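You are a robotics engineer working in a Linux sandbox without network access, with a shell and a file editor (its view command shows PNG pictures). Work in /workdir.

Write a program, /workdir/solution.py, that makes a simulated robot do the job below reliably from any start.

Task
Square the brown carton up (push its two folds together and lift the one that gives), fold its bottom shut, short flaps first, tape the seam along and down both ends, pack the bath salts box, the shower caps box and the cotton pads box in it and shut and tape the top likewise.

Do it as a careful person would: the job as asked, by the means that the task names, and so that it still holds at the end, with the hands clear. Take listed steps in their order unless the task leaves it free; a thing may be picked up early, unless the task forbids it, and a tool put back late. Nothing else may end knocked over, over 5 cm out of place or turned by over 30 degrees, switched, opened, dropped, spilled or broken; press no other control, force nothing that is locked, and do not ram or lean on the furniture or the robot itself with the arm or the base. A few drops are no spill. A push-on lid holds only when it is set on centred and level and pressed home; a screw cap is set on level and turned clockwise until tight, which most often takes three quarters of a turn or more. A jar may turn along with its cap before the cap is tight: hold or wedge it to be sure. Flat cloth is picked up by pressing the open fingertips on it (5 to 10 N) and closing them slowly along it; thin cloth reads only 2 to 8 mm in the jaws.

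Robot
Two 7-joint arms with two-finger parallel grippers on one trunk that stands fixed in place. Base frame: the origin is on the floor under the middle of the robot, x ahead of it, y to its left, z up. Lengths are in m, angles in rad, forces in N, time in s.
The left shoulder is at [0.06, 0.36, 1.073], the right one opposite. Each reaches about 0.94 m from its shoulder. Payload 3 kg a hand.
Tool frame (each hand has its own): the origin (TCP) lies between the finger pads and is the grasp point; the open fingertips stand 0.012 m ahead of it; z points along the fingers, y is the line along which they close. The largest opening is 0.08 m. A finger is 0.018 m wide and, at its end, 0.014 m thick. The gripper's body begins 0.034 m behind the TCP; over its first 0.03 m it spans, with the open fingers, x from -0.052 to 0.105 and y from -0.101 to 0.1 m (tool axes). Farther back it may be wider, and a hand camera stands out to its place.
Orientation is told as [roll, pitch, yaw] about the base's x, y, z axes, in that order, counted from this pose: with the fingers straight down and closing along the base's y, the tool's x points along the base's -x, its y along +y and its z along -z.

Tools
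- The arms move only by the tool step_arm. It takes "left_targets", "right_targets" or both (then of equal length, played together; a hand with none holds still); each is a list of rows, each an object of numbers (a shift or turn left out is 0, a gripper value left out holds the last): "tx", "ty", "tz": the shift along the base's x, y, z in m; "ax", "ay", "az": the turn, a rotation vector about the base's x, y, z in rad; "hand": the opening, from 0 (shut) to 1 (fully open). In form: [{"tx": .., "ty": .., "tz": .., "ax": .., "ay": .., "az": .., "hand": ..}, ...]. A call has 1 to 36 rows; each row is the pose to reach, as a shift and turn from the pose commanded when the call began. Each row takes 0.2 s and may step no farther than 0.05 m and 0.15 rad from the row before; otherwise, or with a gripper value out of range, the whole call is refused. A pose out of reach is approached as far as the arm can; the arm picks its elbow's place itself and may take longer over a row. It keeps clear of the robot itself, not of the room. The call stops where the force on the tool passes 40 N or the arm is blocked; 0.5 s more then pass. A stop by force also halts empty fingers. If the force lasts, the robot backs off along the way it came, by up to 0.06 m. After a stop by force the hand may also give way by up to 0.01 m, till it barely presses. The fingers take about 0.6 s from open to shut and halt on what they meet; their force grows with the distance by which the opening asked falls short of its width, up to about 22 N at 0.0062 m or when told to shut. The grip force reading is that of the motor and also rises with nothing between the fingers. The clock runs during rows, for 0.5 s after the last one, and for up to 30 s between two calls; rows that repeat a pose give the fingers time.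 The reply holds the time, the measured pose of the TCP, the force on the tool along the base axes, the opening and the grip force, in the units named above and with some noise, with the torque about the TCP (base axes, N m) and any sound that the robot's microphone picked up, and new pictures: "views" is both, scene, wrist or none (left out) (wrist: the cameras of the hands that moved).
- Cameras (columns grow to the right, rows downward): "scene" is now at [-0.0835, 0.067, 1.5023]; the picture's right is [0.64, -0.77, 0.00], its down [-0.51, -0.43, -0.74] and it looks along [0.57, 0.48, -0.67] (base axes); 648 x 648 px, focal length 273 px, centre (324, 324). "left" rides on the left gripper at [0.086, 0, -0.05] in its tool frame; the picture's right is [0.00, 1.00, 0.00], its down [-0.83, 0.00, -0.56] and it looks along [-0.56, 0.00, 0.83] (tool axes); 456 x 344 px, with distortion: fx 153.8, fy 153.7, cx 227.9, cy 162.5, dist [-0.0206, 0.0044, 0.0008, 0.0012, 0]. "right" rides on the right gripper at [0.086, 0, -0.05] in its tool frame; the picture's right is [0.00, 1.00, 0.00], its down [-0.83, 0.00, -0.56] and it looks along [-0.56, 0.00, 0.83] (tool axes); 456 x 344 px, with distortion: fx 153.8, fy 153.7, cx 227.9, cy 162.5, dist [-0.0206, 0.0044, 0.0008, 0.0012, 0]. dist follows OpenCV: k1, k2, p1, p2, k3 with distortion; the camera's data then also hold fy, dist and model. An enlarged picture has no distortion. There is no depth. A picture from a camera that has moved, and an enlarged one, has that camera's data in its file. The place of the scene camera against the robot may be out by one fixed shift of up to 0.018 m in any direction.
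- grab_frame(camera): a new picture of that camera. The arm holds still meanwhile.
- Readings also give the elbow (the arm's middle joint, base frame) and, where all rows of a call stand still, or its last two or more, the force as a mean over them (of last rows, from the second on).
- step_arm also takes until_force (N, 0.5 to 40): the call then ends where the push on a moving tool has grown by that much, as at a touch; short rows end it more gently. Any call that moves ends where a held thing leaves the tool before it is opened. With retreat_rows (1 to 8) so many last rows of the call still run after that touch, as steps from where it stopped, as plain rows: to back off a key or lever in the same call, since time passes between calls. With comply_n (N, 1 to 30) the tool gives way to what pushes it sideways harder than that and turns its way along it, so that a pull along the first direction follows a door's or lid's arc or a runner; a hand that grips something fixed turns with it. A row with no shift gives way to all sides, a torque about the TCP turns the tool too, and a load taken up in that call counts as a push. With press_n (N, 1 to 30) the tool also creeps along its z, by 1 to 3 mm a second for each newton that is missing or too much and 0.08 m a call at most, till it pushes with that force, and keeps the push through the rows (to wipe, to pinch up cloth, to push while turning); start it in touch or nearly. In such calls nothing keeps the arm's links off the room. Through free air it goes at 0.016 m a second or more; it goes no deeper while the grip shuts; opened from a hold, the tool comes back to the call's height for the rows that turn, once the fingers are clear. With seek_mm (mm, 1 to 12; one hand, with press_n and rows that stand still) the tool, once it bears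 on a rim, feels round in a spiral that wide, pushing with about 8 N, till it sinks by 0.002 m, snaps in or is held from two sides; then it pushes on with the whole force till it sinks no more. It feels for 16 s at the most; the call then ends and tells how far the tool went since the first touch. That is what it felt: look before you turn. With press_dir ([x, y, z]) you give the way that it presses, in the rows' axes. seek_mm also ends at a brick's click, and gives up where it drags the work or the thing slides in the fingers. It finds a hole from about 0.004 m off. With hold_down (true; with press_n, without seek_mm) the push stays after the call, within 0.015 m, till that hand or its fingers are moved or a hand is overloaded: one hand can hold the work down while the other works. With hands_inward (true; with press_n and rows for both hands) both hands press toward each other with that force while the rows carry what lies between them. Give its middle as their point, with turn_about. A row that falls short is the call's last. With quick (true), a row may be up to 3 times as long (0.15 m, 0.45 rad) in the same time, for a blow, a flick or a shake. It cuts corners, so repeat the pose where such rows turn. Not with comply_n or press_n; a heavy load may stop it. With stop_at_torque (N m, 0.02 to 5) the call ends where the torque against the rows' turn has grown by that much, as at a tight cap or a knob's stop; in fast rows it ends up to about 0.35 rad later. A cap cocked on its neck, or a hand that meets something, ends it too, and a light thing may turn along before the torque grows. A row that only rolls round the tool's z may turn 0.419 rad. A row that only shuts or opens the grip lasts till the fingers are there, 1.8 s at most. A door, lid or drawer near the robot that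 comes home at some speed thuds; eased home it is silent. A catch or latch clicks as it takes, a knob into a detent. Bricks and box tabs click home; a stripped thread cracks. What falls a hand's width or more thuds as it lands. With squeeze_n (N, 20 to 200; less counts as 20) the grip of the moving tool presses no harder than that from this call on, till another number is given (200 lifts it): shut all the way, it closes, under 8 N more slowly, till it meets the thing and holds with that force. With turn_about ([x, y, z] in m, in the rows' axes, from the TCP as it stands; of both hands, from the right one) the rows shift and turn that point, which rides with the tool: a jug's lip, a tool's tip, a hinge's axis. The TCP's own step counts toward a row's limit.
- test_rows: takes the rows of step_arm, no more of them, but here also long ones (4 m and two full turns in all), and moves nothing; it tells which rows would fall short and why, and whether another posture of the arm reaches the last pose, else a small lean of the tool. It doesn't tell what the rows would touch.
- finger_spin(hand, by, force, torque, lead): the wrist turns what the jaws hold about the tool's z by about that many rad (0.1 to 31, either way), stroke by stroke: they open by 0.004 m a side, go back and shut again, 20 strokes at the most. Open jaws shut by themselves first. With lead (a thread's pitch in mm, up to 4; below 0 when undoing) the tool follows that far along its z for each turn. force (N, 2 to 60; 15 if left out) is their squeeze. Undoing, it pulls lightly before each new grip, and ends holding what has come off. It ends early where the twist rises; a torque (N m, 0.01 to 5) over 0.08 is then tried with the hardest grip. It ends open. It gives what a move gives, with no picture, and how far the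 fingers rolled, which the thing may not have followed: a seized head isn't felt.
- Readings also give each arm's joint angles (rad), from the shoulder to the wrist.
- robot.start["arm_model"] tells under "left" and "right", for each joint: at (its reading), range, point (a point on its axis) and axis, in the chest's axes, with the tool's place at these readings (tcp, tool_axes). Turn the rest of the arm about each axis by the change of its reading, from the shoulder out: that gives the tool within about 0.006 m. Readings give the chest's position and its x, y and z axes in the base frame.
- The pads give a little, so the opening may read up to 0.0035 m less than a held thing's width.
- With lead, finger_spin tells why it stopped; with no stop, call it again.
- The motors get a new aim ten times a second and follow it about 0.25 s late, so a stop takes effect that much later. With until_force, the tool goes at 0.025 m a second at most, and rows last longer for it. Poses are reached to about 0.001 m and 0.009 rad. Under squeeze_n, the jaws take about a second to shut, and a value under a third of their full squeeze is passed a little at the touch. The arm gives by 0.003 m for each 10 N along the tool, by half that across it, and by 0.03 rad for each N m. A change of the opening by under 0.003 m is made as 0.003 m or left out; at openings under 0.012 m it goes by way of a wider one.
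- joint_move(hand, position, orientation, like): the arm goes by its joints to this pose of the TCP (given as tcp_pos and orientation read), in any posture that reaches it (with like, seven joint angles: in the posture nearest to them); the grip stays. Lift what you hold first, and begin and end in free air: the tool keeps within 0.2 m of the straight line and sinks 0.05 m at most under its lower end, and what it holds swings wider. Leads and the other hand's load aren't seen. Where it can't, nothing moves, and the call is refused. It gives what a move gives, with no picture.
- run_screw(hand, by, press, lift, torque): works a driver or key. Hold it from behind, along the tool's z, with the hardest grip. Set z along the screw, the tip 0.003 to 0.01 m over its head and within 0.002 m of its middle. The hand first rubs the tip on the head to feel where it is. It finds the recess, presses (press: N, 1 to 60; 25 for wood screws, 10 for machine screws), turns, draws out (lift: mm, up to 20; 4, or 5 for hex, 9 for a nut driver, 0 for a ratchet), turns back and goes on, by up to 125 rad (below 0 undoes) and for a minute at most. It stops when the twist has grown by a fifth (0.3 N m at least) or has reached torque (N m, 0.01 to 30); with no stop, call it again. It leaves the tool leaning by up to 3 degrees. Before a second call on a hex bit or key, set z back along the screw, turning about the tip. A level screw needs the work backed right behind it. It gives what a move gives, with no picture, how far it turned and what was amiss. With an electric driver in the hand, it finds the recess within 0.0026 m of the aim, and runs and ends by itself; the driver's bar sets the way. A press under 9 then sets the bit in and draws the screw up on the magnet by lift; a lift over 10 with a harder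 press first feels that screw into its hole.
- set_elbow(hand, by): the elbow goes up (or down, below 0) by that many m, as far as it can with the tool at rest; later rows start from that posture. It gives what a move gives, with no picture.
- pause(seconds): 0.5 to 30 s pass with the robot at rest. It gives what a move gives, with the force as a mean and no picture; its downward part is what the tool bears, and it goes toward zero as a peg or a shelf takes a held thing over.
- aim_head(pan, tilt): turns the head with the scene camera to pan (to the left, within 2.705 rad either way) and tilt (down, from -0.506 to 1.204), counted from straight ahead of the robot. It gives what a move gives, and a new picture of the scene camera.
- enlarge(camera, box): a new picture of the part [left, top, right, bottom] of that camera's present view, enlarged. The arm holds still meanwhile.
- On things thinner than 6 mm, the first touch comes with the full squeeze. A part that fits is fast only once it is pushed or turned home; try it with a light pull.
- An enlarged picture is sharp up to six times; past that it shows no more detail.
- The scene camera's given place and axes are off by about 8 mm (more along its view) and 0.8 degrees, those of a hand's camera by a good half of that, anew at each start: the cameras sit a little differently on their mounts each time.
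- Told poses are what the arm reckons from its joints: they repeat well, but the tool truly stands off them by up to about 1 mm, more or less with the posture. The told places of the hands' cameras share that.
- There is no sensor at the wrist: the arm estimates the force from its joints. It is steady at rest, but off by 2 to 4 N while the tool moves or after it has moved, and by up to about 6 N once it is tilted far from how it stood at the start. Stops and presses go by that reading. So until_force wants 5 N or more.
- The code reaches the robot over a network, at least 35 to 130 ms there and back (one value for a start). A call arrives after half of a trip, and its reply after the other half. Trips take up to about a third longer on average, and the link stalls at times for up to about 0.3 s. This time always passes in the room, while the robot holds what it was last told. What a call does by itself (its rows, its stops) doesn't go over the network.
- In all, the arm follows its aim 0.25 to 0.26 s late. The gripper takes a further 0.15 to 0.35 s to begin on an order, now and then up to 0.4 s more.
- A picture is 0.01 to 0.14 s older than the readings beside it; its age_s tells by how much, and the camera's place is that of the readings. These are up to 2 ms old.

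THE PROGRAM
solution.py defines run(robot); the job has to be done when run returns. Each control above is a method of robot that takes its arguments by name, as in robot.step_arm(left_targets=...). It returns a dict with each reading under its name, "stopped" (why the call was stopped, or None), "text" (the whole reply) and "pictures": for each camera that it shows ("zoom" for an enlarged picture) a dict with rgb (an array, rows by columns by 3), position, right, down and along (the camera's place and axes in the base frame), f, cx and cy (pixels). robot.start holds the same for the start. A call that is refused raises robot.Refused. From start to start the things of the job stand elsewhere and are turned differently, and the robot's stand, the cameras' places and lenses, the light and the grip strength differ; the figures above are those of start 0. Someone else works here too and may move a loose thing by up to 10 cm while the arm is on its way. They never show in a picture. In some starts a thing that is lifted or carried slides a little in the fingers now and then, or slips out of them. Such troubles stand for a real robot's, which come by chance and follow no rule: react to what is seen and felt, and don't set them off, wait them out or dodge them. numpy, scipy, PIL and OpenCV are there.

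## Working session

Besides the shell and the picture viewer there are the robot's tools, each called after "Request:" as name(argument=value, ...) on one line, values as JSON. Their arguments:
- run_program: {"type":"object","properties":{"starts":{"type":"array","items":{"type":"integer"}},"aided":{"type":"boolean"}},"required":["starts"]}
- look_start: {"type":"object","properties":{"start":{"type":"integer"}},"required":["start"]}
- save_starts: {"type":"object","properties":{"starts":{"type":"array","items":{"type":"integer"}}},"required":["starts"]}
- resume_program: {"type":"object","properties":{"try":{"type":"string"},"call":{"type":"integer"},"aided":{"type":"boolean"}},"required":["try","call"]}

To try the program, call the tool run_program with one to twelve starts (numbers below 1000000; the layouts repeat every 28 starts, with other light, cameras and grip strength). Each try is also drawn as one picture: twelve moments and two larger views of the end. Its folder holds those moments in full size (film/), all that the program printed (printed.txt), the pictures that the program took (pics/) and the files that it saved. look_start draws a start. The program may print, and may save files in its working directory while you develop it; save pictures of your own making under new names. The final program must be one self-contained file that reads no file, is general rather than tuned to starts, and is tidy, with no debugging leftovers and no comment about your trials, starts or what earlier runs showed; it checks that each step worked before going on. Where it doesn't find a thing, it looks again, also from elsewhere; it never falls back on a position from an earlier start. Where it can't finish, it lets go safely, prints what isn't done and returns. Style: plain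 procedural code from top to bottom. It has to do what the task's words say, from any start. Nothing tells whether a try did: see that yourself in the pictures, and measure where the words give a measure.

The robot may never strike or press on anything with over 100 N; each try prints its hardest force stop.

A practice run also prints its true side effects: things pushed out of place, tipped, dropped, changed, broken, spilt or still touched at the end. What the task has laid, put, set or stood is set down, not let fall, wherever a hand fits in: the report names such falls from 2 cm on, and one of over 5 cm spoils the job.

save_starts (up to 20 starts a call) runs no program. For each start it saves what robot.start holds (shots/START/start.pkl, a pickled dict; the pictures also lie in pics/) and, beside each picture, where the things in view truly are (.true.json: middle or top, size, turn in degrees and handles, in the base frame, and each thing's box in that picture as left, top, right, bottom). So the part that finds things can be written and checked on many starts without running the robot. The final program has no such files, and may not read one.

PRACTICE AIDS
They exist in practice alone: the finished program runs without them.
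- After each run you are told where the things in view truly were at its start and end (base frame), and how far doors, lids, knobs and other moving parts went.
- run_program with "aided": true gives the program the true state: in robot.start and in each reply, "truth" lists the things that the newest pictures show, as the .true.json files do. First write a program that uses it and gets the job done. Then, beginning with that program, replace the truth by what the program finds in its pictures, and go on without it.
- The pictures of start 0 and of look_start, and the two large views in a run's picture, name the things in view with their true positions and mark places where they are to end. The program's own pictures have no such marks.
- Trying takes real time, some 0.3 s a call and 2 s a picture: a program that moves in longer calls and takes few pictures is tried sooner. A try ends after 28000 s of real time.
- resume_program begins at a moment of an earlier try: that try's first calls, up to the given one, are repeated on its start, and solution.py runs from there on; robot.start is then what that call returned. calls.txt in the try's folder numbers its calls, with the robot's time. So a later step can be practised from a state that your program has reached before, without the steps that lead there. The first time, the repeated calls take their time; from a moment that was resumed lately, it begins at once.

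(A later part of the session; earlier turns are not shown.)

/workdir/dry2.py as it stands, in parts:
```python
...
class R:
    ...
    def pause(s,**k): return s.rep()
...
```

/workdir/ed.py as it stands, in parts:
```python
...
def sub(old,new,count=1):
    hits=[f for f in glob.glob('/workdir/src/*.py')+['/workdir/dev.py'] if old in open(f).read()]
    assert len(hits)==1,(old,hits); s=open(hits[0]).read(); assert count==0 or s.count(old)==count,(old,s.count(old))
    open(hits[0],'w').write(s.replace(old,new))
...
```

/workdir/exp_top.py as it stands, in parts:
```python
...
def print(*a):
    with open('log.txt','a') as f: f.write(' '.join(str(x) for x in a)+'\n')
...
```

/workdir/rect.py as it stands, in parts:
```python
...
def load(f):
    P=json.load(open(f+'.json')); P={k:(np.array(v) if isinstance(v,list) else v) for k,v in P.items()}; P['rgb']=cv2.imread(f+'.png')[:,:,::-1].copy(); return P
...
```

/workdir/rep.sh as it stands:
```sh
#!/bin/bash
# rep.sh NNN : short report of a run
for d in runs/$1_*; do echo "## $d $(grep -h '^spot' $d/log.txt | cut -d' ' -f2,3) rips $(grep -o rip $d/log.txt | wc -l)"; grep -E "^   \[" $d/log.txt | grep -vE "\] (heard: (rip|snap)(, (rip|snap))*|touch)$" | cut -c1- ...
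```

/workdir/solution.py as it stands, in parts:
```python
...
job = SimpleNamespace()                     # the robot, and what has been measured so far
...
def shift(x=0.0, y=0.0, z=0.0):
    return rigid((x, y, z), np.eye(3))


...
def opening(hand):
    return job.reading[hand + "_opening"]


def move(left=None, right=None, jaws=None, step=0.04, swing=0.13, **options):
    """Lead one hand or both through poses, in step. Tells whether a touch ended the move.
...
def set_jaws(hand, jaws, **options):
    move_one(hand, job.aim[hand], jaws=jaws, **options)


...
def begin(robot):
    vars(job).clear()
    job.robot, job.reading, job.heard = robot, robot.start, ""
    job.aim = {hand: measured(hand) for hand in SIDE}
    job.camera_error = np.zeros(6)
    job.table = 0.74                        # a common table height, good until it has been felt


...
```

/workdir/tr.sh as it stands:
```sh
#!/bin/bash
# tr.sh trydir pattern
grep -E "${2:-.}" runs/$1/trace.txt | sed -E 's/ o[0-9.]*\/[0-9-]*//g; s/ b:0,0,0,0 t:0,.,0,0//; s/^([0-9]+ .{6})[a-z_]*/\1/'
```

```bash
cd /workdir && cat src/b_vision.py dev.py ed.py
```

```text
# ---------------------------------------------------------------- vision

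def corrected(picture, error):
    """The picture with its camera shifted by error[:3] and turned by error[3:] (rad)."""
    rotation = Rotation.from_rotvec(error[3:])
    axes = {axis: rotation.apply(picture[axis]) for axis in ("right", "down", "along")}
    return {**picture, **axes, "position": picture["position"] + error[:3]}


def project(picture, points):
    rays = np.asarray(points) - picture["position"]
    flat = np.stack([rays @ picture["right"], rays @ picture["down"]], -1) / (rays @ picture["along"])[..., None]
    return flat * picture["f"] + (picture["cx"], picture["cy"])


def look_round():
    job.overview = corrected(call("grab_frame", camera="scene")["pictures"]["scene"], job.camera_error)
    return job.overview


def look_at(point, radius):
    """An enlarged picture of what lies within a radius of a point."""
    scene = job.overview
    depth = (point - scene["position"]) @ scene["along"]
    half = max(54.0, radius * scene["f"] / depth)
    middle = np.clip(project(scene, point), half, len(scene["rgb"]) - half)
    box = np.concatenate([middle - half, middle + half]).tolist()
    return corrected(call("enlarge", camera="scene", box=box)["pictures"]["zoom"], job.camera_error)


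def sample(picture, values, points):
    """What a map of the picture's size holds where a grid of points appears."""
    pixels = (project(picture, points) - 0.5).astype(np.float32)
    return cv2.remap(values, pixels, None, cv2.INTER_LINEAR)


def tint(picture):
    logs = np.log(cv2.GaussianBlur(picture["rgb"].astype(np.float32), (0, 0), 1.0) + 3)
    return logs[..., ::2] - logs[..., 1:2]


def evidence(picture, *names, others=0.0):
    """A map that is 1 on the named things' colours, -1 on the table's and `others` elsewhere."""
    distances = np.linalg.norm((tint(picture) - job.table_tint)[:, :, None] - list(TINTS.values()), axis=3)
    named = np.isin(list(TINTS), names)[distances.argmin(2)]
    return np.float32(np.where(named, 1, np.where(distances[..., 0] < 0.1, -1, others)))


def silhouette(picture, parts):
    """The mask of a shape, which is a list of convex parts given by their corners."""
    mask = np.zeros(picture["rgb"].shape[:2], np.uint8)
    for part in parts:
        corners = np.round((project(picture, part) - 0.5) * 16).astype(np.int32)
        cv2.fillConvexPoly(mask, cv2.convexHull(corners), 1, shift=4)
    return mask


def fit(picture, signs, shape, guess, spread):
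    """The values near a guess for which shape(*values) covers the most evidence, and its mean there."""
    def misfit(steps):
        mask = silhouette(picture, shape(*(guess + steps * spread)))
        return 2 * steps @ steps - cv2.mean(signs, mask)[0] * cv2.countNonZero(mask)

    steps = np.zeros(len(guess))
    for size in (1.0, -1.0, 0.5, -0.2):
        simplex = np.vstack([steps, steps + size * np.eye(len(steps))])
        options = {"initial_simplex": simplex, "xatol": 0.02, "fatol": 5, "maxfev": 60 * len(steps)}
        steps = minimize(misfit, steps, method="Nelder-Mead", options=options).x
    values = guess + steps * spread
    return values, cv2.mean(signs, silhouette(picture, shape(*values)))[0]


def table_grid():
    xs, ys = np.meshgrid(np.arange(0.25, 1.15, 0.005), np.arange(-1.0, 1.0, 0.005), indexing="ij")
    return np.dstack([xs, ys, np.full_like(xs, job.table)])


def map_table():
    """Find the table's tint, and for each point of the grid how far it lies inside the table's edge."""
    picture = look_round()
    tints = sample(picture, tint(picture), table_grid())
    middle = tints[40:130, 60:340].reshape(-1, 2)
    green = -middle.sum(1)
    low, high = np.percentile(green, (70, 90))
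    job.table_tint = np.median(middle[(green >= low) & (green <= high)], axis=0)
    top = np.uint8(np.linalg.norm(cv2.blur(tints, (3, 3)) - job.table_tint, axis=2) < 0.08)
    top = cv2.morphologyEx(top, cv2.MORPH_OPEN, np.ones((7, 7), np.uint8))
    outlines = cv2.findContours(top, cv2.RETR_EXTERNAL, cv2.CHAIN_APPROX_SIMPLE)[0]
    outlines = [outline for outline in outlines if cv2.contourArea(outline) > 2000]
    if not outlines:
        raise Trouble("the table is not to be seen")
    top = cv2.fillConvexPoly(np.zeros_like(top), cv2.convexHull(np.vstack(outlines)), 1)
    top[4:] &= top[:-4].copy()              # the board's front face looks like more of the top
    paper = np.uint8(sample(picture, evidence(picture, "white"), table_grid()) > 0.5)
    paper = cv2.morphologyEx(paper * top, cv2.MORPH_OPEN, np.ones((3, 3), np.uint8))
    paper = cv2.morphologyEx(paper, cv2.MORPH_CLOSE, np.ones((5, 5), np.uint8))
    job.top = top.copy()
    for outline in cv2.findContours(paper, cv2.RETR_EXTERNAL, cv2.CHAIN_APPROX_SIMPLE)[0]:
        if cv2.contourArea(outline) > 1000: # the leaflet
            cv2.drawContours(top, [cv2.convexHull(outline)], 0, 0, 11)
            cv2.fillConvexPoly(top, cv2.convexHull(outline), 0)
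    job.inside = cv2.distanceTransform(top, cv2.DIST_L2, 5) * 0.005


def spot_colour(name, size):
    """Roughly where on the table the largest patch of a thing's colour lies, as (x, y)."""
    picture = look_round()
    grid = table_grid() + Z * size[2] / 2
    patch = sample(picture, np.maximum(evidence(picture, name), 0), grid) * job.top
    patch = cv2.GaussianBlur(patch, (0, 0), size[1] / 3 / 0.005)
    return grid[np.unravel_index(patch.argmax(), patch.shape)][:2]


def fit_lying(picture, signs, parts, near, yaws):
    """The best pose on the table of a rigid shape anywhere in a picture, and how well it fits."""
    def shape(x, y, yaw):
        return [apply(level(x, y, job.table, yaw), part) for part in parts]

    def small(image):
        return cv2.resize(np.float32(image), None, fx=0.25, fy=0.25, interpolation=cv2.INTER_AREA)

    origin = np.array([*near, job.table])
    pixels_per_metre = (project(picture, origin + 0.01 * np.array([X, Y])) - project(picture, origin)).T / 0.01
    field, trials = np.pad(small(signs), 60), []
    for yaw in yaws:
        scores = cv2.matchTemplate(field, small(silhouette(picture, shape(*near, yaw))), cv2.TM_CCORR)
        _, score, _, corner = cv2.minMaxLoc(scores)
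        trials.append((score, *(near + np.linalg.solve(pixels_per_metre, 4 * (np.array(corner) - 60))), yaw))
    (x, y, yaw), quality = fit(picture, signs, shape, np.array(max(trials)[1:]), (0.008, 0.008, 8))
    return level(x, y, job.table, yaw), quality


def find(name, shapes, size, near=None, period=180, least=0.35):
    """Look for a thing lying on the table, first near a pose where it was seen, then everywhere.

    Gives its pose, the number of the shape that fits best, and the picture.
    """
    for attempt in range(3):
        if attempt == 2:
            clear_view()
        middle = near[:2, 3] if near is not None and attempt == 0 else spot_colour(name, size)
        picture = look_at(np.array([*middle, job.table]), 0.1 + size[0] / 2)
        signs = evidence(picture, name)
        fits = [fit_lying(picture, signs, parts, middle, range(0, period, 10)) for parts in shapes]
        best = int(np.argmax([quality for _, quality in fits]))
        if fits[best][1] > least:
            return fits[best][0], best, picture
    raise Trouble(f"the {name} is not to be seen")


def block(size):
    return (CUBE + Z / 2) * size


def disc(middle, radius):
    angles = np.arange(0, 360, 15)
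    return middle + radius * (np.outer(cos(angles), X) + np.outer(sin(angles), Y))


def find_box(name, near=None):
    return find(name, [[block(BOXES[name])]], BOXES[name], near)[0]


def red_parts():
    """The handle and the hub of the tape gun, in its own frame."""
    return [HANDLE + CUBE * HANDLE_SIZE, disc(ROLL + 0.0247 * Z, 0.037)]


def find_gun(near=None):
    parts = [part + GUN_HEIGHT * Z for part in red_parts()]
    return raised(find("tape gun", [parts], (0.2, 0.12, 0.08), near, 360, 0.7)[0], GUN_HEIGHT)


def find_held_gun():
    """How the tape gun sits in the right hand: it can slide and pivot between the pads."""
    def sitting(along, deeper, pivot):
        return shift(along, 0, deeper) @ turn(Y, pivot) @ inverse(GUN_GRASP)

    def shape(*slide):
        roll = np.vstack([disc(ROLL + side * TAPE / 2 * Z, ROLL_RADIUS) for side in (1, -1)])
        return [apply(measured("right") @ sitting(*slide), part) for part in (roll, red_parts()[0])]

    picture = look_at(measured("right")[:3, 3], 0.17)
    slide, quality = fit(picture, evidence(picture, "tape gun", "tape"), shape, np.zeros(3), (0.006, 0.006, 4))
    if quality < 0.6:
        raise Trouble("the tape gun does not sit in the hand")
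    job.held = sitting(*slide)


def find_blank(near=None):
    """The middle of the flat carton, with x toward the fold that gives: the wide upper panel's side."""
    def shape(x, y, yaw):
        wide, narrow = block((LONG, BLANK[1], CARD)), block((SHORT, BLANK[1] - 2 * CARD, CARD))
        panels = [wide - X * SHORT / 2, narrow + (LONG / 2, 0, CARD / 2),
                  wide + (SHORT / 2, 0, BLANK[2] - CARD), narrow + (-LONG / 2, 0, BLANK[2] / 2)]
        return [apply(level(x, y, job.table, yaw), panel) for panel in panels]

    def slot_contrast(pose):
        along = np.concatenate([np.linspace(-0.11, -0.055, 20), np.linspace(0.055, 0.11, 20)])
        strip = [[(x + (SHORT - LONG) / 2, y, BLANK[2]) for y in along] for x in np.linspace(-0.01, 0.01, 21)]
        return np.ptp(sample(picture, np.float32(picture["rgb"][..., 0]), apply(pose, strip)).mean(1))

    rough, _, picture = find("carton", [[block(BLANK)]], BLANK, near, least=0.85)
    rough = max((rough, rough @ turn(Z, 180)), key=slot_contrast)
    guess = np.array([*rough[:2, 3], heading(rough)])
    (x, y, yaw), _ = fit(picture, evidence(picture, "carton", others=-0.5), shape, guess, (0.004, 0.004, 2))
    return level(x, y, job.table, yaw)


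def find_tube(near, angle):
    """The carton as it lies on a long wall: the middle of that wall, and how far it has opened."""
    def shape(x, y, yaw, opened):
        rise = SHORT * np.array([cos(opened), 0, sin(opened)]) + 2 * CARD * Z
        floor = block((LONG + CARD, BLANK[1], 0))
        return [apply(level(x, y, job.table, yaw), np.vstack([floor, floor + rise]))]

    return fit_carton(shape, near, [angle], [10])


def find_carton(near, end, short=0, long=0):
    """The standing carton: its pose and how far its two short and two long upper flaps lean inward."""
    def shape(x, y, yaw, skew, *flaps):
        pose = level(x, y, job.table, yaw) @ rigid((0, 0, 0), np.column_stack([X, Y + X * sin(skew), Z]))
        parts = [block((LONG, SHORT + 2 * CARD, RIM[end])),
                 block((LONG + 2 * CARD, SHORT, RIM[end] - 2 * CARD)) + CARD * Z]
        for wall, angle in zip((0, 180, 90, -90), flaps):
            out, width, height = (SHORT, LONG, RIM[end]) if wall % 180 else (LONG, SHORT, RIM[end] - CARD)
            hinge = turn(Z, wall) @ shift((out + CARD) / 2, 0, height)
            parts.append(apply(hinge @ turn(Y, -angle), block((CARD, width - CARD, FLAP))))
        return [apply(pose, part) for part in parts]

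    pose, angles = fit_carton(shape, near, [0, short, short, long, long], [4, 20, 20, 15, 15])
    return pose, angles[1:3], angles[3:]


def note_backdrop(blank):
    """Remember what looks like card but isn't the carton, such as the drawings on the leaflet."""
    picture = job.overview
    brown = np.uint8(evidence(picture, "carton", "tape") > 0)
    brown[silhouette(picture, [apply(blank, block(BLANK + 0.03))]) > 0] = 0
    job.backdrop = np.float32(cv2.dilate(brown, np.ones((3, 3), np.uint8)))


def rays(picture):
    """For each pixel, a point that it sees."""
    rows, columns = np.indices(picture["rgb"].shape[:2])[..., None] + 0.5
    across = (columns - picture["cx"]) * picture["right"] + (rows - picture["cy"]) * picture["down"]
    return picture["position"] + picture["along"] + across / picture["f"]


def fit_carton(shape, near, angles, spreads):
    for attempt in range(2):
        if attempt:
            clear_view()
        picture = look_at(near[:3, 3] + 0.1 * Z, 0.25)
        guess = np.array([*near[:2, 3], heading(near), *angles])
        signs = evidence(picture, "carton", "tape", others=-0.5)
        signs *= 1 - sample(job.overview, job.backdrop, rays(picture))
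        values, quality = fit(picture, signs, shape, guess, [0.015, 0.015, 6, *spreads])
        if quality > 0.55:
            return level(*values[:2], job.table, values[2]), values[3:]
    raise Trouble("the carton does not stand as it should")


def seam_is_taped(end):
    """Whether tape shows all along the seam and on the near wall: it is less blue than the card beside it."""
    picture = look_at(apply(job.carton, RIM[end] * Z), 0.17)
    stations = [(x, RIM[end] + CARD / 2) for x in np.linspace(-0.09, 0.09, 9)]
    stations += [(-LONG / 2 - CARD, RIM[end] - depth) for depth in (0.018, 0.033)]
    points = [[(x, y, z) for y in (-0.05, -0.01, 0.01, 0.05)] for x, z in stations]
    blue = sample(picture, tint(picture), apply(job.carton, points))[..., 1]
    job.contrast = blue @ (0.5, -0.5, -0.5, 0.5)
    return job.contrast.min() > 0.15




# ================= dev tail
import pickle, time, traceback
np.set_printoptions(precision=3,suppress=True,linewidth=200)
DV=SimpleNamespace(n=0,T={},k=0)
def log(*a):
    with open('log.txt','a') as f: f.write(' '.join(str(x) for x in a)+'\n')
def mm(p): return '('+','.join('%d'%round(1000*x) for x in p)+')'
def cstate():
    T=DV.T
    if 'back wall' not in T: return ''
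    a=lambda n:'%d'%T[n]['now'] if n in T else '-'
    return 'w%.0f b:%s t:%s'%(T['back wall']['now'],','.join(a(n+' bottom flap') for n in ('left','right','front','back')),','.join(a(n+' top flap') for n in ('left','right','front','back')))
_call=call
def call(control,**kw):
    r=_call(control,**kw); DV.n+=1
    for t in r.get('truth',[]): DV.T[t['name'].replace('brown carton ','')]=t
    known=('time_s','the elbow','left_','right_','chest','head pan','left joints allow','right joints allow','stops so far')
    extra=[l for l in r['text'].split('\n') if l and not l.startswith(known) and 'it has an f' not in l and l!='taken']
    extra=['touch' if 'as much as was asked' in e else e for e in extra]
    if extra and control!='aim_head': log('   [%d]'%DV.n,' / '.join(e.split('; the commanded pose')[0].replace(' (the readings are from after the stop)','')[:170] for e in extra))
    if control in('step_arm','pause'):
        import sys; f=sys._getframe(1)
        while f.f_code.co_name in('move','move_both','move_one','set_jaws'): f=f.f_back
        with open('trace.txt','a') as o: o.write('%d %s:%d '%(DV.n,f.f_code.co_name,f.f_lineno)+' '.join('%s%s f%s o%.1f/%.0f'%(h[0].upper(),mm(r[h+'_tcp_pos']),mm(np.array(r[h+'_force'])/1000),r[h+'_opening']*1000,r[h+'_finger_force']) for h in SIDE)+' '+cstate()+'\n')
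    with open('replies.pkl','ab') as f: pickle.dump({**{k:v for k,v in job.reading.items() if k!='pictures'},'truth':dict(DV.T),'n':DV.n},f)
    return r
_fit=fit
def fit(picture,signs,shape,guess,spread):
    v,q=_fit(picture,signs,shape,guess,spread); DV.q=q
    im=picture['rgb'].copy(); cs=cv2.findContours(silhouette(picture,shape(*v)),cv2.RETR_LIST,cv2.CHAIN_APPROX_NONE)[0]; cv2.drawContours(im,cs,-1,(255,255,0),1)
    cv2.putText(im,'%d q%.2f'%(DV.n,q),(5,30),0,1,(255,255,255),2); cv2.imwrite('fit_%03d.jpg'%DV.n,im[...,::-1])
    return v,q
_find=find
def find(name,*a,**k):
    out=_find(name,*a,**k); p=out[0]; t=DV.T.get({'carton':'brown carton','tape gun':'red tape gun'}.get(name,name)); e=''
    if t:
        c=np.array(t['centre'])+(.07*np.array([cos(t['yaw']),sin(t['yaw']),0]) if name=='carton' else 0)
        e='err%s %.1f z%.1f'%(mm(p[:2,3]-c[:2]),wrap(heading(p)-t['yaw'],180),1000*(job.table-t['foot_top_z'][0]))+(' tilt%d'%t['tilt'] if t['tilt'] else '')
    log(DV.n,name[:6],mm(p[:2,3]),'%.0f q%.2f'%(heading(p),DV.q),e); return out
_fit_carton=fit_carton
def fit_carton(shape,near,angles,spreads):
    p,v=_fit_carton(shape,near,angles,spreads); T=DV.T; e=''
    if 'back wall' in T:
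        c=np.array(T['brown carton']['centre'])
        if len(v)>1: c=(c+T['back wall']['centre'])/2
        x=T['back bottom flap']['axis']; e='err%s %.1f'%(mm(p[:2,3]-c[:2]),wrap(heading(p)-np.degrees(np.arctan2(x[1],x[0])),180))
    log(DV.n,'CARTON',mm(p[:2,3]),'%.0f q%.2f'%(heading(p),DV.q),v.round(),e,cstate()); return p,v
_sit=seam_is_taped
def seam_is_taped(e):
    r=_sit(e); log('tape',job.contrast.min().round(2),job.contrast.max().round(2),'held',mm(np.concatenate(change(inverse(GUN_GRASP),job.held)))); return r
def run(robot):
    if 'left_tcp_pos' not in robot.start: robot.start.update(robot.pause(seconds=.5))
    begin(robot)
    if STATE: s=pickle.loads(__import__('zlib').decompress(bytes.fromhex(STATE))); DV.n=s.pop('n'); vars(job).update(s); job.overview['rgb']=np.zeros((648,648,3),np.uint8)
    try:
        for i,(name,step,*args) in list(enumerate(STEPS))[FIRST:LAST+1]:
            log('== %d %s @%d t%.0f'%(i,name,DV.n,job.reading['time_s'])); step(*args)
            s={k:v for k,v in vars(job).items() if k not in('robot','reading')}; s['n']=DV.n; s['overview']={k:v for k,v in job.overview.items() if k!='rgb'}
            if 'inside' in s: s['inside']=s['inside'].astype(np.float16)
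            pickle.dump(s,open('state%d.pkl'%(i+1),'wb'))
            if step is choose_spot: log('spot',mm(job.spot[:3,3]),'%.0f'%heading(job.spot),'cam',mm(job.camera_error),'tint',job.table_tint)
        log('== END @%d t%.0f'%(DV.n,job.reading['time_s']),cstate())
    except Exception as e:
        log('FAIL @%d'%DV.n,repr(e)[:200],[(f.name,f.lineno) for f in traceback.extract_tb(e.__traceback__)][1:],cstate(),job.reading['left_joint angles'],job.reading['right_joint angles'])
        look_at(np.array([.64,0,.85]),.45)
import glob
def sub(old,new,count=1):
    hits=[f for f in glob.glob('/workdir/src/*.py')+['/workdir/dev.py'] if old in open(f).read()]
    assert len(hits)==1,(old,hits); s=open(hits[0]).read(); assert count==0 or s.count(old)==count,(old,s.count(old))
    open(hits[0],'w').write(s.replace(old,new))
def redef(name,new):
    import re
    for f in glob.glob('/workdir/src/*.py'):
        s=open(f).read(); m=re.search(r'^def %s\(.*?(?=^\S|\Z)'%name,s,re.S|re.M)
        if m: open(f,'w').write(s[:m.start()]+(new.strip('\n')+'\n\n\n' if new else '')+s[m.end():]); return
    raise KeyError(name)
```

```bash
cd /workdir; ./rep.sh 051; ls runs/051_start1
```

```text
## runs/051_start1 (630,0,738) 0 rips 0
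   [21] left hand out of reach, approached as far as the arm can: row 1
   [22] right hand out of reach, approached as far as the arm can: row 1
   [119] left hand out of reach, approached as far as the arm can: row 1
   [157] stopped in row 1 (right hand): the force on the tool passed its limit at 84 N
FAIL @157 Trouble('stopped in row 1 (right hand): the force on the tool passed its limit at 84 N') [('tape', 1051), ('pick_gun', 960), ('set_jaws', 212), ('move_one', 208), ('move', 193)] w92 b:94,94,48,50 t:0,0,0,0 
## runs/051_start15 (690,0,742) 0 rips 0
   [21] left hand out of reach, approached as far as the arm can: row 1
   [22] right hand out of reach, approached as far as the arm can: row 1
   [29] left hand out of reach, approached as far as the arm can: row 1
   [30] right hand out of reach, approached as far as the arm can: row 1
   [121] left hand out of reach, approached as far as the arm can: row 1
   [153] right hand out of reach, approached as far as the arm can: row 11 (row 11: the arm is stretched; short by 0.031 m and 0.0 rad)
FAIL @153 Trouble('a pose is out of reach') [('tape', 1051), ('pick_gun', 952), ('move', 193)] w93 b:97,92,48,51 t:0,0,1,1 
## runs/051_start2 (624,-88,735) -8 rips 0
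   [21] left hand out of reach, approached as far as the arm can: row 1
   [22] right hand out of reach, approached as far as the arm can: row 1
   [29] left hand out of reach, approached as far as the arm can: row 1
   [82] stopped in row 2 (right hand): the force on the tool passed its limit at 40 N
FAIL @82 Trouble('stopped in row 2 (right hand): the force on the tool passed its limit at 40 N') [('make_room', 704), ('park_box', 676), ('pick_box', 651), ('slide_box', 625), ('move_one', 208), ('move', 193)] w178 b:0,0,0,0 t:0,-,0,0 
## runs/051_start27 (609,163,731) 15 rips 1
   [21] right hand out of reach, approached as far as the arm can: row 1
   [48] left hand out of reach, approached as far as the arm can: row 1
   [63] left hand out of reach, approached as far as the arm can: row 1
   [88] left hand out of reach, approached as far as the arm can: row 1
   [133] stopped in row 9 (left hand): the force on the tool passed its limit at 40 N
FAIL @133 Trouble('stopped in row 9 (left hand): the force on the tool passed its limit at 40 N') [('tape', 1052), ('lay_strip', 1019), ('move', 193)] w93 b:95,94,81,83 t:0,0,0,1 
## runs/051_start3 (630,0,747) 0 rips 24
   [21] left hand out of reach, approached as far as the arm can: row 1
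   [22] right hand out of reach, approached as far as the arm can: row 1
   [29] left hand out of reach, approached as far as the arm can: row 1
   [102] left hand out of reach, approached as far as the arm can: row 1
   [111] left hand out of reach, approached as far as the arm can: row 1
   [167] left hand out of reach, approached as far as the arm can: row 1
== END @323 t702 w93 b:89,93,90,90 t:90,88,90,90
## runs/051_start5 (614,-142,738) -13 rips 0
   [21] left hand out of reach, approached as far as the arm can: row 1
   [22] right hand out of reach, approached as far as the arm can: row 1
   [69] stopped in row 2 (right hand): the force on the tool passed its limit at 40 N
FAIL @69 Trouble('stopped in row 2 (right hand): the force on the tool passed its limit at 40 N') [('make_room', 704), ('park_box', 676), ('pick_box', 651), ('slide_box', 625), ('move_one', 208), ('move', 193)] w178 b:0,0,0,0 t:0,-,0,0 
## runs/051_start7 (630,0,744) 0 rips 25
   [21] left hand out of reach, approached as far as the arm can: row 1
   [22] right hand out of reach, approached as far as the arm can: row 1
   [29] right hand out of reach, approached as far as the arm can: row 1
   [108] left hand out of reach, approached as far as the arm can: row 1
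   [247] right hand out of reach, approached as far as the arm can: row 1
   [256] left hand out of reach, approached as far as the arm can: row 1
== END @332 t727 w93 b:89,89,90,90 t:90,88,90,90
## runs/051_start8 (630,0,729) 0 rips 24
   [21] left hand out of reach, approached as far as the arm can: row 1
   [22] right hand out of reach, approached as far as the arm can: row 1
   [29] left hand out of reach, approached as far as the arm can: row 1
   [30] right hand out of reach, approached as far as the arm can: row 1
   [91] left hand out of reach, approached as far as the arm can: row 1
   [116] left hand out of reach, approached as far as the arm can: row 1
== END @340 t726 w93 b:89,91,90,90 t:90,88,90,90
calls.txt
film
film.png
fit_025.jpg
fit_029.jpg
fit_032.jpg
fit_034.jpg
fit_036.jpg
fit_038.jpg
fit_040.jpg
fit_049.jpg
fit_051.jpg
fit_052.jpg
fit_054.jpg
fit_064.jpg
fit_065.jpg
fit_066.jpg
fit_075.jpg
fit_076.jpg
fit_078.jpg
fit_080.jpg
fit_089.jpg
fit_090.jpg
fit_092.jpg
fit_094.jpg
fit_100.jpg
fit_106.jpg
fit_120.jpg
fit_128.jpg
fit_134.jpg
fit_142.jpg
fit_149.jpg
fit_150.jpg
fit_152.jpg
log.txt
pics
printed.txt
replies.pkl
solution.py
state1.pkl
state2.pkl
state3.pkl
state4.pkl
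state5.pkl
state6.pkl
state7.pkl
state8.pkl
trace.txt
```

```bash
cd /workdir && python3 - <<'E'
from ed import *
sub("if extra and control!='aim_head':","if control=='set_elbow': extra=[e for e in extra if 'out of reach' not in e]\n    if extra and control!='aim_head':")
E
tail -8 runs/051_start1/log.txt | cut -c1-420; tail -6 runs/051_start1/trace.txt; echo; for s in 2 5; do tail -7 runs/051_start$s/log.txt | cut -c1-420; tail -5 runs/051_start$s/trace.txt; echo; done; tail -12 runs/051_start27/log.txt | cut -c1-200; ./tr.sh 051_start27 | tail -22
```

```text
134 CARTON (633,-2) -90 q0.95 [ 1. 78. 37.  3. -0.] err(3,-1) 0.2 w91 b:94,94,0,0 t:0,0,0,0
142 CARTON (632,-1) 1 q0.93 [ 2. 70. 70.  1.  1.] err(2,-1) -0.1 w93 b:94,94,0,0 t:0,0,0,0
149 CARTON (632,-1) -0 q0.93 [ 2. 78. 78. 49. 51.] err(1,-1) -0.2 w92 b:94,94,48,50 t:0,0,0,0
== 8 tape the bottom @149 t284
150 tape g (548,-617) -11 q0.97 err(-1,0) 0.1 z-0.7
152 tape g (548,-617) -11 q0.97 err(-1,0) 0.1 z-0.7
   [157] stopped in row 1 (right hand): the force on the tool passed its limit at 84 N
FAIL @157 Trouble('stopped in row 1 (right hand): the force on the tool passed its limit at 84 N (the readings are from after the stop); the commanded pose is now the measured one') [('tape', 1051), ('pick_gun', 960), ('set_jaws', 212), ('move_one', 208), ('move', 193)] w92 b:94,94,48,50 t:0,0,0,0 [-0.253, -0.344, 0.194, 2.379, 0.07, 1.103, -0.103] [-0.056, 0.6, -0.41, 2.211, 0.569, 0.431, -0.737]
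151 pick_gun:952 L(500,380,1091) f(-1,0,1) o80.1/0 R(501,-686,904) f(-1,0,1) o44.0/0 w92 b:94,94,48,50 t:0,0,0,0
153 pick_gun:956 L(500,380,1091) f(-1,1,2) o80.1/0 R(512,-627,814) f(1,-1,0) o44.0/0 w92 b:94,94,48,50 t:0,0,0,0
154 pick_gun:957 L(500,380,1091) f(-1,1,2) o80.1/0 R(512,-626,764) f(0,-1,2) o44.0/0 w92 b:94,94,48,50 t:0,0,0,0
155 pick_gun:958 L(500,380,1091) f(-1,1,2) o80.1/0 R(512,-626,764) f(0,-1,2) o27.9/0 w92 b:94,94,48,50 t:0,0,0,0
156 pick_gun:959 L(500,380,1091) f(-1,0,1) o80.1/0 R(522,-628,764) f(-2,-1,0) o27.9/0 w92 b:94,94,48,50 t:0,0,0,0
157 pick_gun:960 L(500,380,1091) f(-1,0,1) o80.1/0 R(522,-628,764) f(0,0,0) o22.0/36 w92 b:94,94,48,50 t:0,0,0,0

65 cotton (678,-78) 43 q0.72 err(2,-1) -0.7 z-0.9
67 cotton (677,-78) 44 q0.75 err(1,-1) -0.3 z-0.9
76 bath s (843,-176) 92 q0.62 err(2,0) -1.1 z-0.9
77 shower (625,294) 171 q0.66 err(4,4) -0.5 z-0.9
79 cotton (737,279) 172 q0.73 err(4,3) -1.5 z-0.9
   [82] stopped in row 2 (right hand): the force on the tool passed its limit at 40 N
FAIL @82 Trouble('stopped in row 2 (right hand): the force on the tool passed its limit at 40 N (the readings are from after the stop); the commanded pose is now the measured one') [('make_room', 704), ('park_box', 676), ('pick_box', 651), ('slide_box', 625), ('move_one', 208), ('move', 193)] w178 b:0,0,0,0 t:0,-,0,0 [0.098, -0.182, 0.009, 2.234, 0.003, 1.086, -0.033] [0.103, 1.077, 0.182, 1.183, -0.332, 0.634, -2.77
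74 park_box:680 L(735,276,784) f(1,0,1) o71.9/0 R(442,-446,1088) f(0,-1,0) o16.3/0 w178 b:0,0,0,0 t:0,-,0,0
75 withdraw:222 L(548,307,1087) f(2,1,1) o71.9/0 R(442,-446,1088) f(0,-1,0) o16.3/0 w178 b:0,0,0,0 t:0,-,0,0
80 slide_box:623 L(548,307,1087) f(0,3,1) o71.9/0 R(845,-181,836) f(1,-2,0) o16.3/0 w178 b:0,0,0,0 t:0,-,0,0
81 slide_box:624 L(548,307,1087) f(1,3,2) o71.9/0 R(846,-181,804) f(-1,-2,0) o16.3/0 w178 b:0,0,0,0 t:0,-,0,0
82 slide_box:625 L(548,307,1087) f(1,3,2) o71.9/0 R(846,-181,800) f(0,-2,2) o16.3/0 w178 b:0,0,0,0 t:0,-,0,0

52 cotton (630,246) 167 q0.81 err(1,1) -0.1 z-0.5
54 shower (667,-117) 165 q0.64 err(0,0) 1.4 z-0.5
63 bath s (801,-73) 91 q0.66 err(1,0) -0.2 z-0.5
65 shower (740,233) 165 q0.50 err(1,3) -2.2 z-0.5
66 cotton (630,245) 167 q0.81 err(1,0) 0.1 z-0.5
   [69] stopped in row 2 (right hand): the force on the tool passed its limit at 40 N
FAIL @69 Trouble('stopped in row 2 (right hand): the force on the tool passed its limit at 40 N (the readings are from after the stop); the commanded pose is now the measured one') [('make_room', 704), ('park_box', 676), ('pick_box', 651), ('slide_box', 625), ('move_one', 208), ('move', 193)] w178 b:0,0,0,0 t:0,-,0,0 [-0.26, -0.096, 0.445, 2.119, 0.038, 1.112, -0.063] [0.143, 1.084, 0.335, 1.176, -0.475, 0.737, -2.73
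61 park_box:680 L(740,230,765) f(0,0,0) o69.9/0 R(430,-500,1162) f(1,0,0) o23.8/0 w178 b:0,0,0,0 t:0,-,0,0
62 withdraw:222 L(573,258,1091) f(0,0,-1) o69.9/0 R(430,-500,1162) f(1,0,0) o23.8/0 w178 b:0,0,0,0 t:0,-,0,0
67 slide_box:623 L(573,258,1090) f(2,-1,-1) o69.9/0 R(805,-77,840) f(0,-1,1) o15.8/0 w178 b:0,0,0,0 t:0,-,0,0
68 slide_box:624 L(573,258,1090) f(2,-1,-1) o69.9/0 R(805,-77,807) f(0,-1,0) o15.8/0 w178 b:0,0,0,0 t:0,-,0,0
69 slide_box:625 L(573,258,1090) f(2,0,-1) o69.9/0 R(805,-77,802) f(-2,-2,3) o15.8/0 w178 b:0,0,0,0 t:0,-,0,0

89 CARTON (616,145) -75 q0.97 [88.] err(2,1) 0.1 w92 b:0,0,0,0 t:0,0,0,0
== 6 stand it bottom up @89 t142
97 CARTON (611,163) -75 q0.89 [ 1.  2.  0.  3. -3.] err(3,0) 0.0 w90 b:0,0,0,0 t:0,0,0,0
== 7 fold the bottom shut @97 t161
103 CARTON (612,161) -74 q0.89 [ 1. 70. 70.  3. -2.] err(3,-1) 0.0 w91 b:95,94,0,0 t:0,0,0,0
111 CARTON (611,164) -2 q0.93 [ 4. 69. 68.  1. -2.] err(1,1) 0.7 w93 b:95,94,0,0 t:0,0,0,0
118 CARTON (611,165) -1 q0.92 [ 4. 80. 84. 51. 46.] err(1,0) 0.9 w93 b:95,94,46,50 t:0,0,0,1
== 8 tape the bottom @118 t224
119 tape g (757,-242) 24 q0.96 err(-1,0) -0.6 z0.2
121 tape g (757,-242) 24 q0.96 err(-1,0) -0.6 z0.2
   [133] stopped in row 9 (left hand): the force on the tool passed its limit at 40 N
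FAIL @133 Trouble('stopped in row 9 (left hand): the force on the tool passed its limit at 40 N (the readings are from after the stop); the commanded pose is now the measured one') [('tape', 1052), ('
107 swivel:849 L(605,92,954) f(-2,-1,1) R(581,-238,1083) f(0,0,2) w93 b:95,94,0,0 t:0,0,0,0
108 swivel:850 L(605,92,954) f(-2,-1,0) R(582,-238,1083) f(0,0,2) w93 b:95,94,0,0 t:0,0,0,0
109 swivel:851 L(605,91,1034) f(-1,0,0) R(582,-238,1083) f(1,0,1) w93 b:95,94,0,0 t:0,0,0,0
110 withdr:222 L(385,497,1083) f(-1,-1,0) R(581,-238,1083) f(-1,1,1) w93 b:95,94,0,0 t:0,0,0,0
112 reach_:895 L(614,265,949) f(0,-2,0) R(607,64,948) f(1,1,2) w93 b:95,94,0,0 t:0,0,0,0
113 push_l:904 L(613,212,939) f(-1,0,8) R(610,116,942) f(2,-2,10) w93 b:95,94,46,49 t:0,0,0,1
114 push_l:906 L(613,205,917) f(1,-4,11) R(610,124,920) f(0,5,11) w93 b:95,94,80,86 t:0,0,0,0
115 fold_l:927 L(612,205,916) f(2,-5,9) R(610,124,919) f(1,5,9) w93 b:95,94,82,88 t:0,0,0,0
116 fold_l:928 L(615,267,1012) f(-1,-2,0) R(606,60,1012) f(2,1,1) w93 b:95,94,46,50 t:0,0,0,1
117 withdr:222 L(384,496,1083) f(0,-2,0) R(582,-237,1083) f(-1,0,0) w93 b:95,94,46,50 t:0,0,0,1
120 pick_g:952 L(384,496,1083) f(1,0,0) R(757,-324,897) f(0,0,2) w93 b:95,94,46,50 t:0,0,0,1
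122 pick_g:956 L(384,496,1083) f(0,-1,0) R(732,-270,807) f(0,1,2) w93 b:95,94,46,50 t:0,0,0,1
123 pick_g:957 L(384,496,1083) f(0,-1,0) R(732,-270,756) f(1,1,2) w93 b:95,94,46,50 t:0,0,0,1
124 pick_g:958 L(384,496,1083) f(0,-1,0) R(732,-270,756) f(1,1,2) w93 b:95,94,46,50 t:0,0,0,1
125 pick_g:959 L(384,496,1083) f(0,-1,0) R(741,-266,757) f(-1,1,2) w93 b:95,94,46,50 t:0,0,0,1
126 pick_g:960 L(384,496,1083) f(0,-1,0) R(741,-266,757) f(-1,0,1) w93 b:95,94,46,50 t:0,0,0,1
127 pick_g:962 L(384,496,1083) f(0,-1,0) R(742,-266,787) f(0,1,-2) w93 b:95,94,46,50 t:0,0,0,1
128 lay_st:1013 L(384,496,1083) f(-1,0,-1) R(667,-31,1095) f(2,2,-2) w93 b:95,94,46,50 t:0,0,0,1
129 lay_st:1013 L(384,496,1083) f(0,-1,0) R(665,168,1157) f(4,2,-3) w93 b:95,94,46,50 t:0,0,0,1
131 lay_st:1016 L(384,496,1083) f(0,-1,0) R(778,161,1150) f(3,2,-4) w93 b:95,94,46,50 t:0,0,0,1
132 lay_st:1018 L(541,166,972) f(-1,0,1) R(778,160,1150) f(2,1,-4) w93 b:95,94,46,50 t:0,0,0,1
133 lay_st:1019 L(543,166,917) f(-2,0,10) R(778,160,1150) f(4,1,-4) w93 b:95,94,81,83 t:0,0,0,1
```

```bash
cd /workdir && for s in 3 7 8; do ./tr.sh 051_start$s "push_long_flaps:906|fold_long_flaps:927|lay_strip:1019" | head -3; done; for d in runs/050_start{6,9,23}; do ./tr.sh ${d#runs/} "lay_strip" | sed -n 4,5p; done; grep -n rip runs/051_start27/log.txt | cut -c1-100; ls runs/051_start27/pics | tail -3; tail -3 runs/051_start27/calls.txt | cut -c1-300
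```

```text
129 push_l:906 L(635,42,934) f(1,-4,9) R(635,-39,934) f(1,5,10) w93 b:94,95,86,84 t:0,0,1,0
130 fold_l:927 L(635,42,933) f(1,-4,8) R(635,-39,932) f(1,5,9) w93 b:94,95,89,86 t:0,0,1,0
148 lay_st:1019 L(565,-1,928) f(-4,-1,19) R(801,4,1167) f(-1,1,-3) w93 b:94,95,90,90 t:0,0,1,0
134 push_l:906 L(635,41,930) f(3,-5,12) R(634,-40,932) f(4,6,11) w93 b:95,93,83,86 t:0,0,0,0
135 fold_l:927 L(635,41,929) f(3,-6,10) R(634,-40,930) f(4,6,10) w93 b:95,93,85,88 t:0,0,0,0
153 lay_st:1019 L(564,-2,926) f(-1,2,20) R(801,2,1163) f(3,-1,-4) w93 b:95,93,89,90 t:0,0,1,0
144 push_l:906 L(634,41,915) f(-1,-6,9) R(634,-40,917) f(3,5,11) w93 b:96,91,82,88 t:0,0,0,0
145 fold_l:927 L(634,41,914) f(0,-6,8) R(634,-41,916) f(3,5,9) w93 b:96,91,84,90 t:0,0,0,0
163 lay_st:1019 L(565,1,911) f(-4,0,22) R(800,2,1148) f(0,0,-5) w93 b:96,91,90,90 t:0,0,1,0
146 lay_st:992 L(560,76,972) f(-1,-1,1) R(797,81,1149) f(2,-2,-4) w92 b:87,90,49,50 t:0,0,0,1
147 lay_st:993 L(561,76,911) f(-4,1,24) R(796,81,1150) f(1,-1,-4) w92 b:90,90,90,90 t:0,0,0,1
158 lay_st:992 L(548,119,972) f(-1,0,0) R(787,128,1151) f(0,-2,-6) w93 b:89,89,48,51 t:0,0,0,1
159 lay_st:993 L(550,118,914) f(-3,-2,25) R(786,128,1152) f(-1,-1,-6) w93 b:90,90,89,90 t:0,0,0,1
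133 lay_st:992 L(562,10,976) f(-2,0,-1) R(800,15,1153) f(2,0,-10) w93 b:89,88,49,50 t:0,0,1,1
134 lay_st:993 L(563,8,917) f(-6,0,24) R(799,15,1153) f(2,0,-11) w93 b:90,88,90,90 t:0,0,1,1
41:FAIL @133 Trouble('stopped in row 9 (left hand): the force on the tool passed its limit at 40 N (
157_zoom.png
161_zoom.json
161_zoom.png
132 252.8 s step_arm
133 255.4 s step_arm
134 255.4 s enlarge
```

```bash
cd /workdir && cat > /tmp/g.py <<'E'
import json,glob,numpy as np
for s in range(28):
    T={}
    for f in glob.glob(f'shots/{s}/pics/*.true.json')+glob.glob(f'shots/{s}/*.true.json'):
        d=json.load(open(f)); d=d if isinstance(d,list) else d.get('things',d)
        for t in d: T[t['name']]=t
    g=T.get('red tape gun')
    if not g: print(s,'-'); continue
    c=np.array(g['centre'][:2]); y=np.radians(g['yaw']); 
    print(s,c.round(2),round(g['yaw']),'rR %.2f rL %.2f'%(np.linalg.norm(c-(.06,-.36)),np.linalg.norm(c-(.06,.36))),end=' | ' if s%2==0 else '\n')
E
python3 /tmp/g.py
cat > /tmp/tail.py <<'E'

def run(robot):
    if 'left_tcp_pos' not in robot.start: robot.start.update(robot.pause(seconds=.5))
    begin(robot)
    g=job.aim['right']
    for sq in (200,20):
        out=[]
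        for i in range(14):
            try: set_jaws('right',0,squeeze_n=sq); out.append('%.1f'%(1000*opening('right')))
            except Trouble as e: out.append(str(e)[60:80])
            set_jaws('right',.35,squeeze_n=200)
            g=g@shift(-.0005)
            move(right=[g@shift(.008),g],step=.003)
        print(sq,out)
E
cat src/*.py /tmp/tail.py > solution.py
```

```text
0 -
1 [ 0.55 -0.62] -11 rR 0.55 rL 1.09
2 -
3 [ 0.66 -0.46] 8 rR 0.60 rL 1.02
4 -
5 -
6 -
7 [ 0.73 -0.58] 7 rR 0.70 rL 1.15
8 [ 0.66 -0.6 ] 5 rR 0.65 rL 1.13 | 9 [ 0.74 -0.3 ] 34 rR 0.68 rL 0.95
10 [ 0.66 -0.46] 25 rR 0.61 rL 1.01 | 11 -
12 [ 0.6  -0.54] 19 rR 0.57 rL 1.05 | 13 -
14 [ 0.76 -0.45] 25 rR 0.71 rL 1.07 | 15 -
16 [ 0.72 -0.47] 9 rR 0.67 rL 1.06 | 17 -
18 [ 0.62 -0.62] 17 rR 0.61 rL 1.12 | 19 [ 0.85 -0.34] 14 rR 0.79 rL 1.05
20 [ 0.74 -0.51] 35 rR 0.70 rL 1.10 | 21 -
22 -
23 -
24 [ 0.71 -0.54] 7 rR 0.67 rL 1.11 | 25 -
26 [ 0.86 -0.27] 20 rR 0.80 rL 1.02 | 27 [ 0.76 -0.24] 25 rR 0.71 rL 0.92
```

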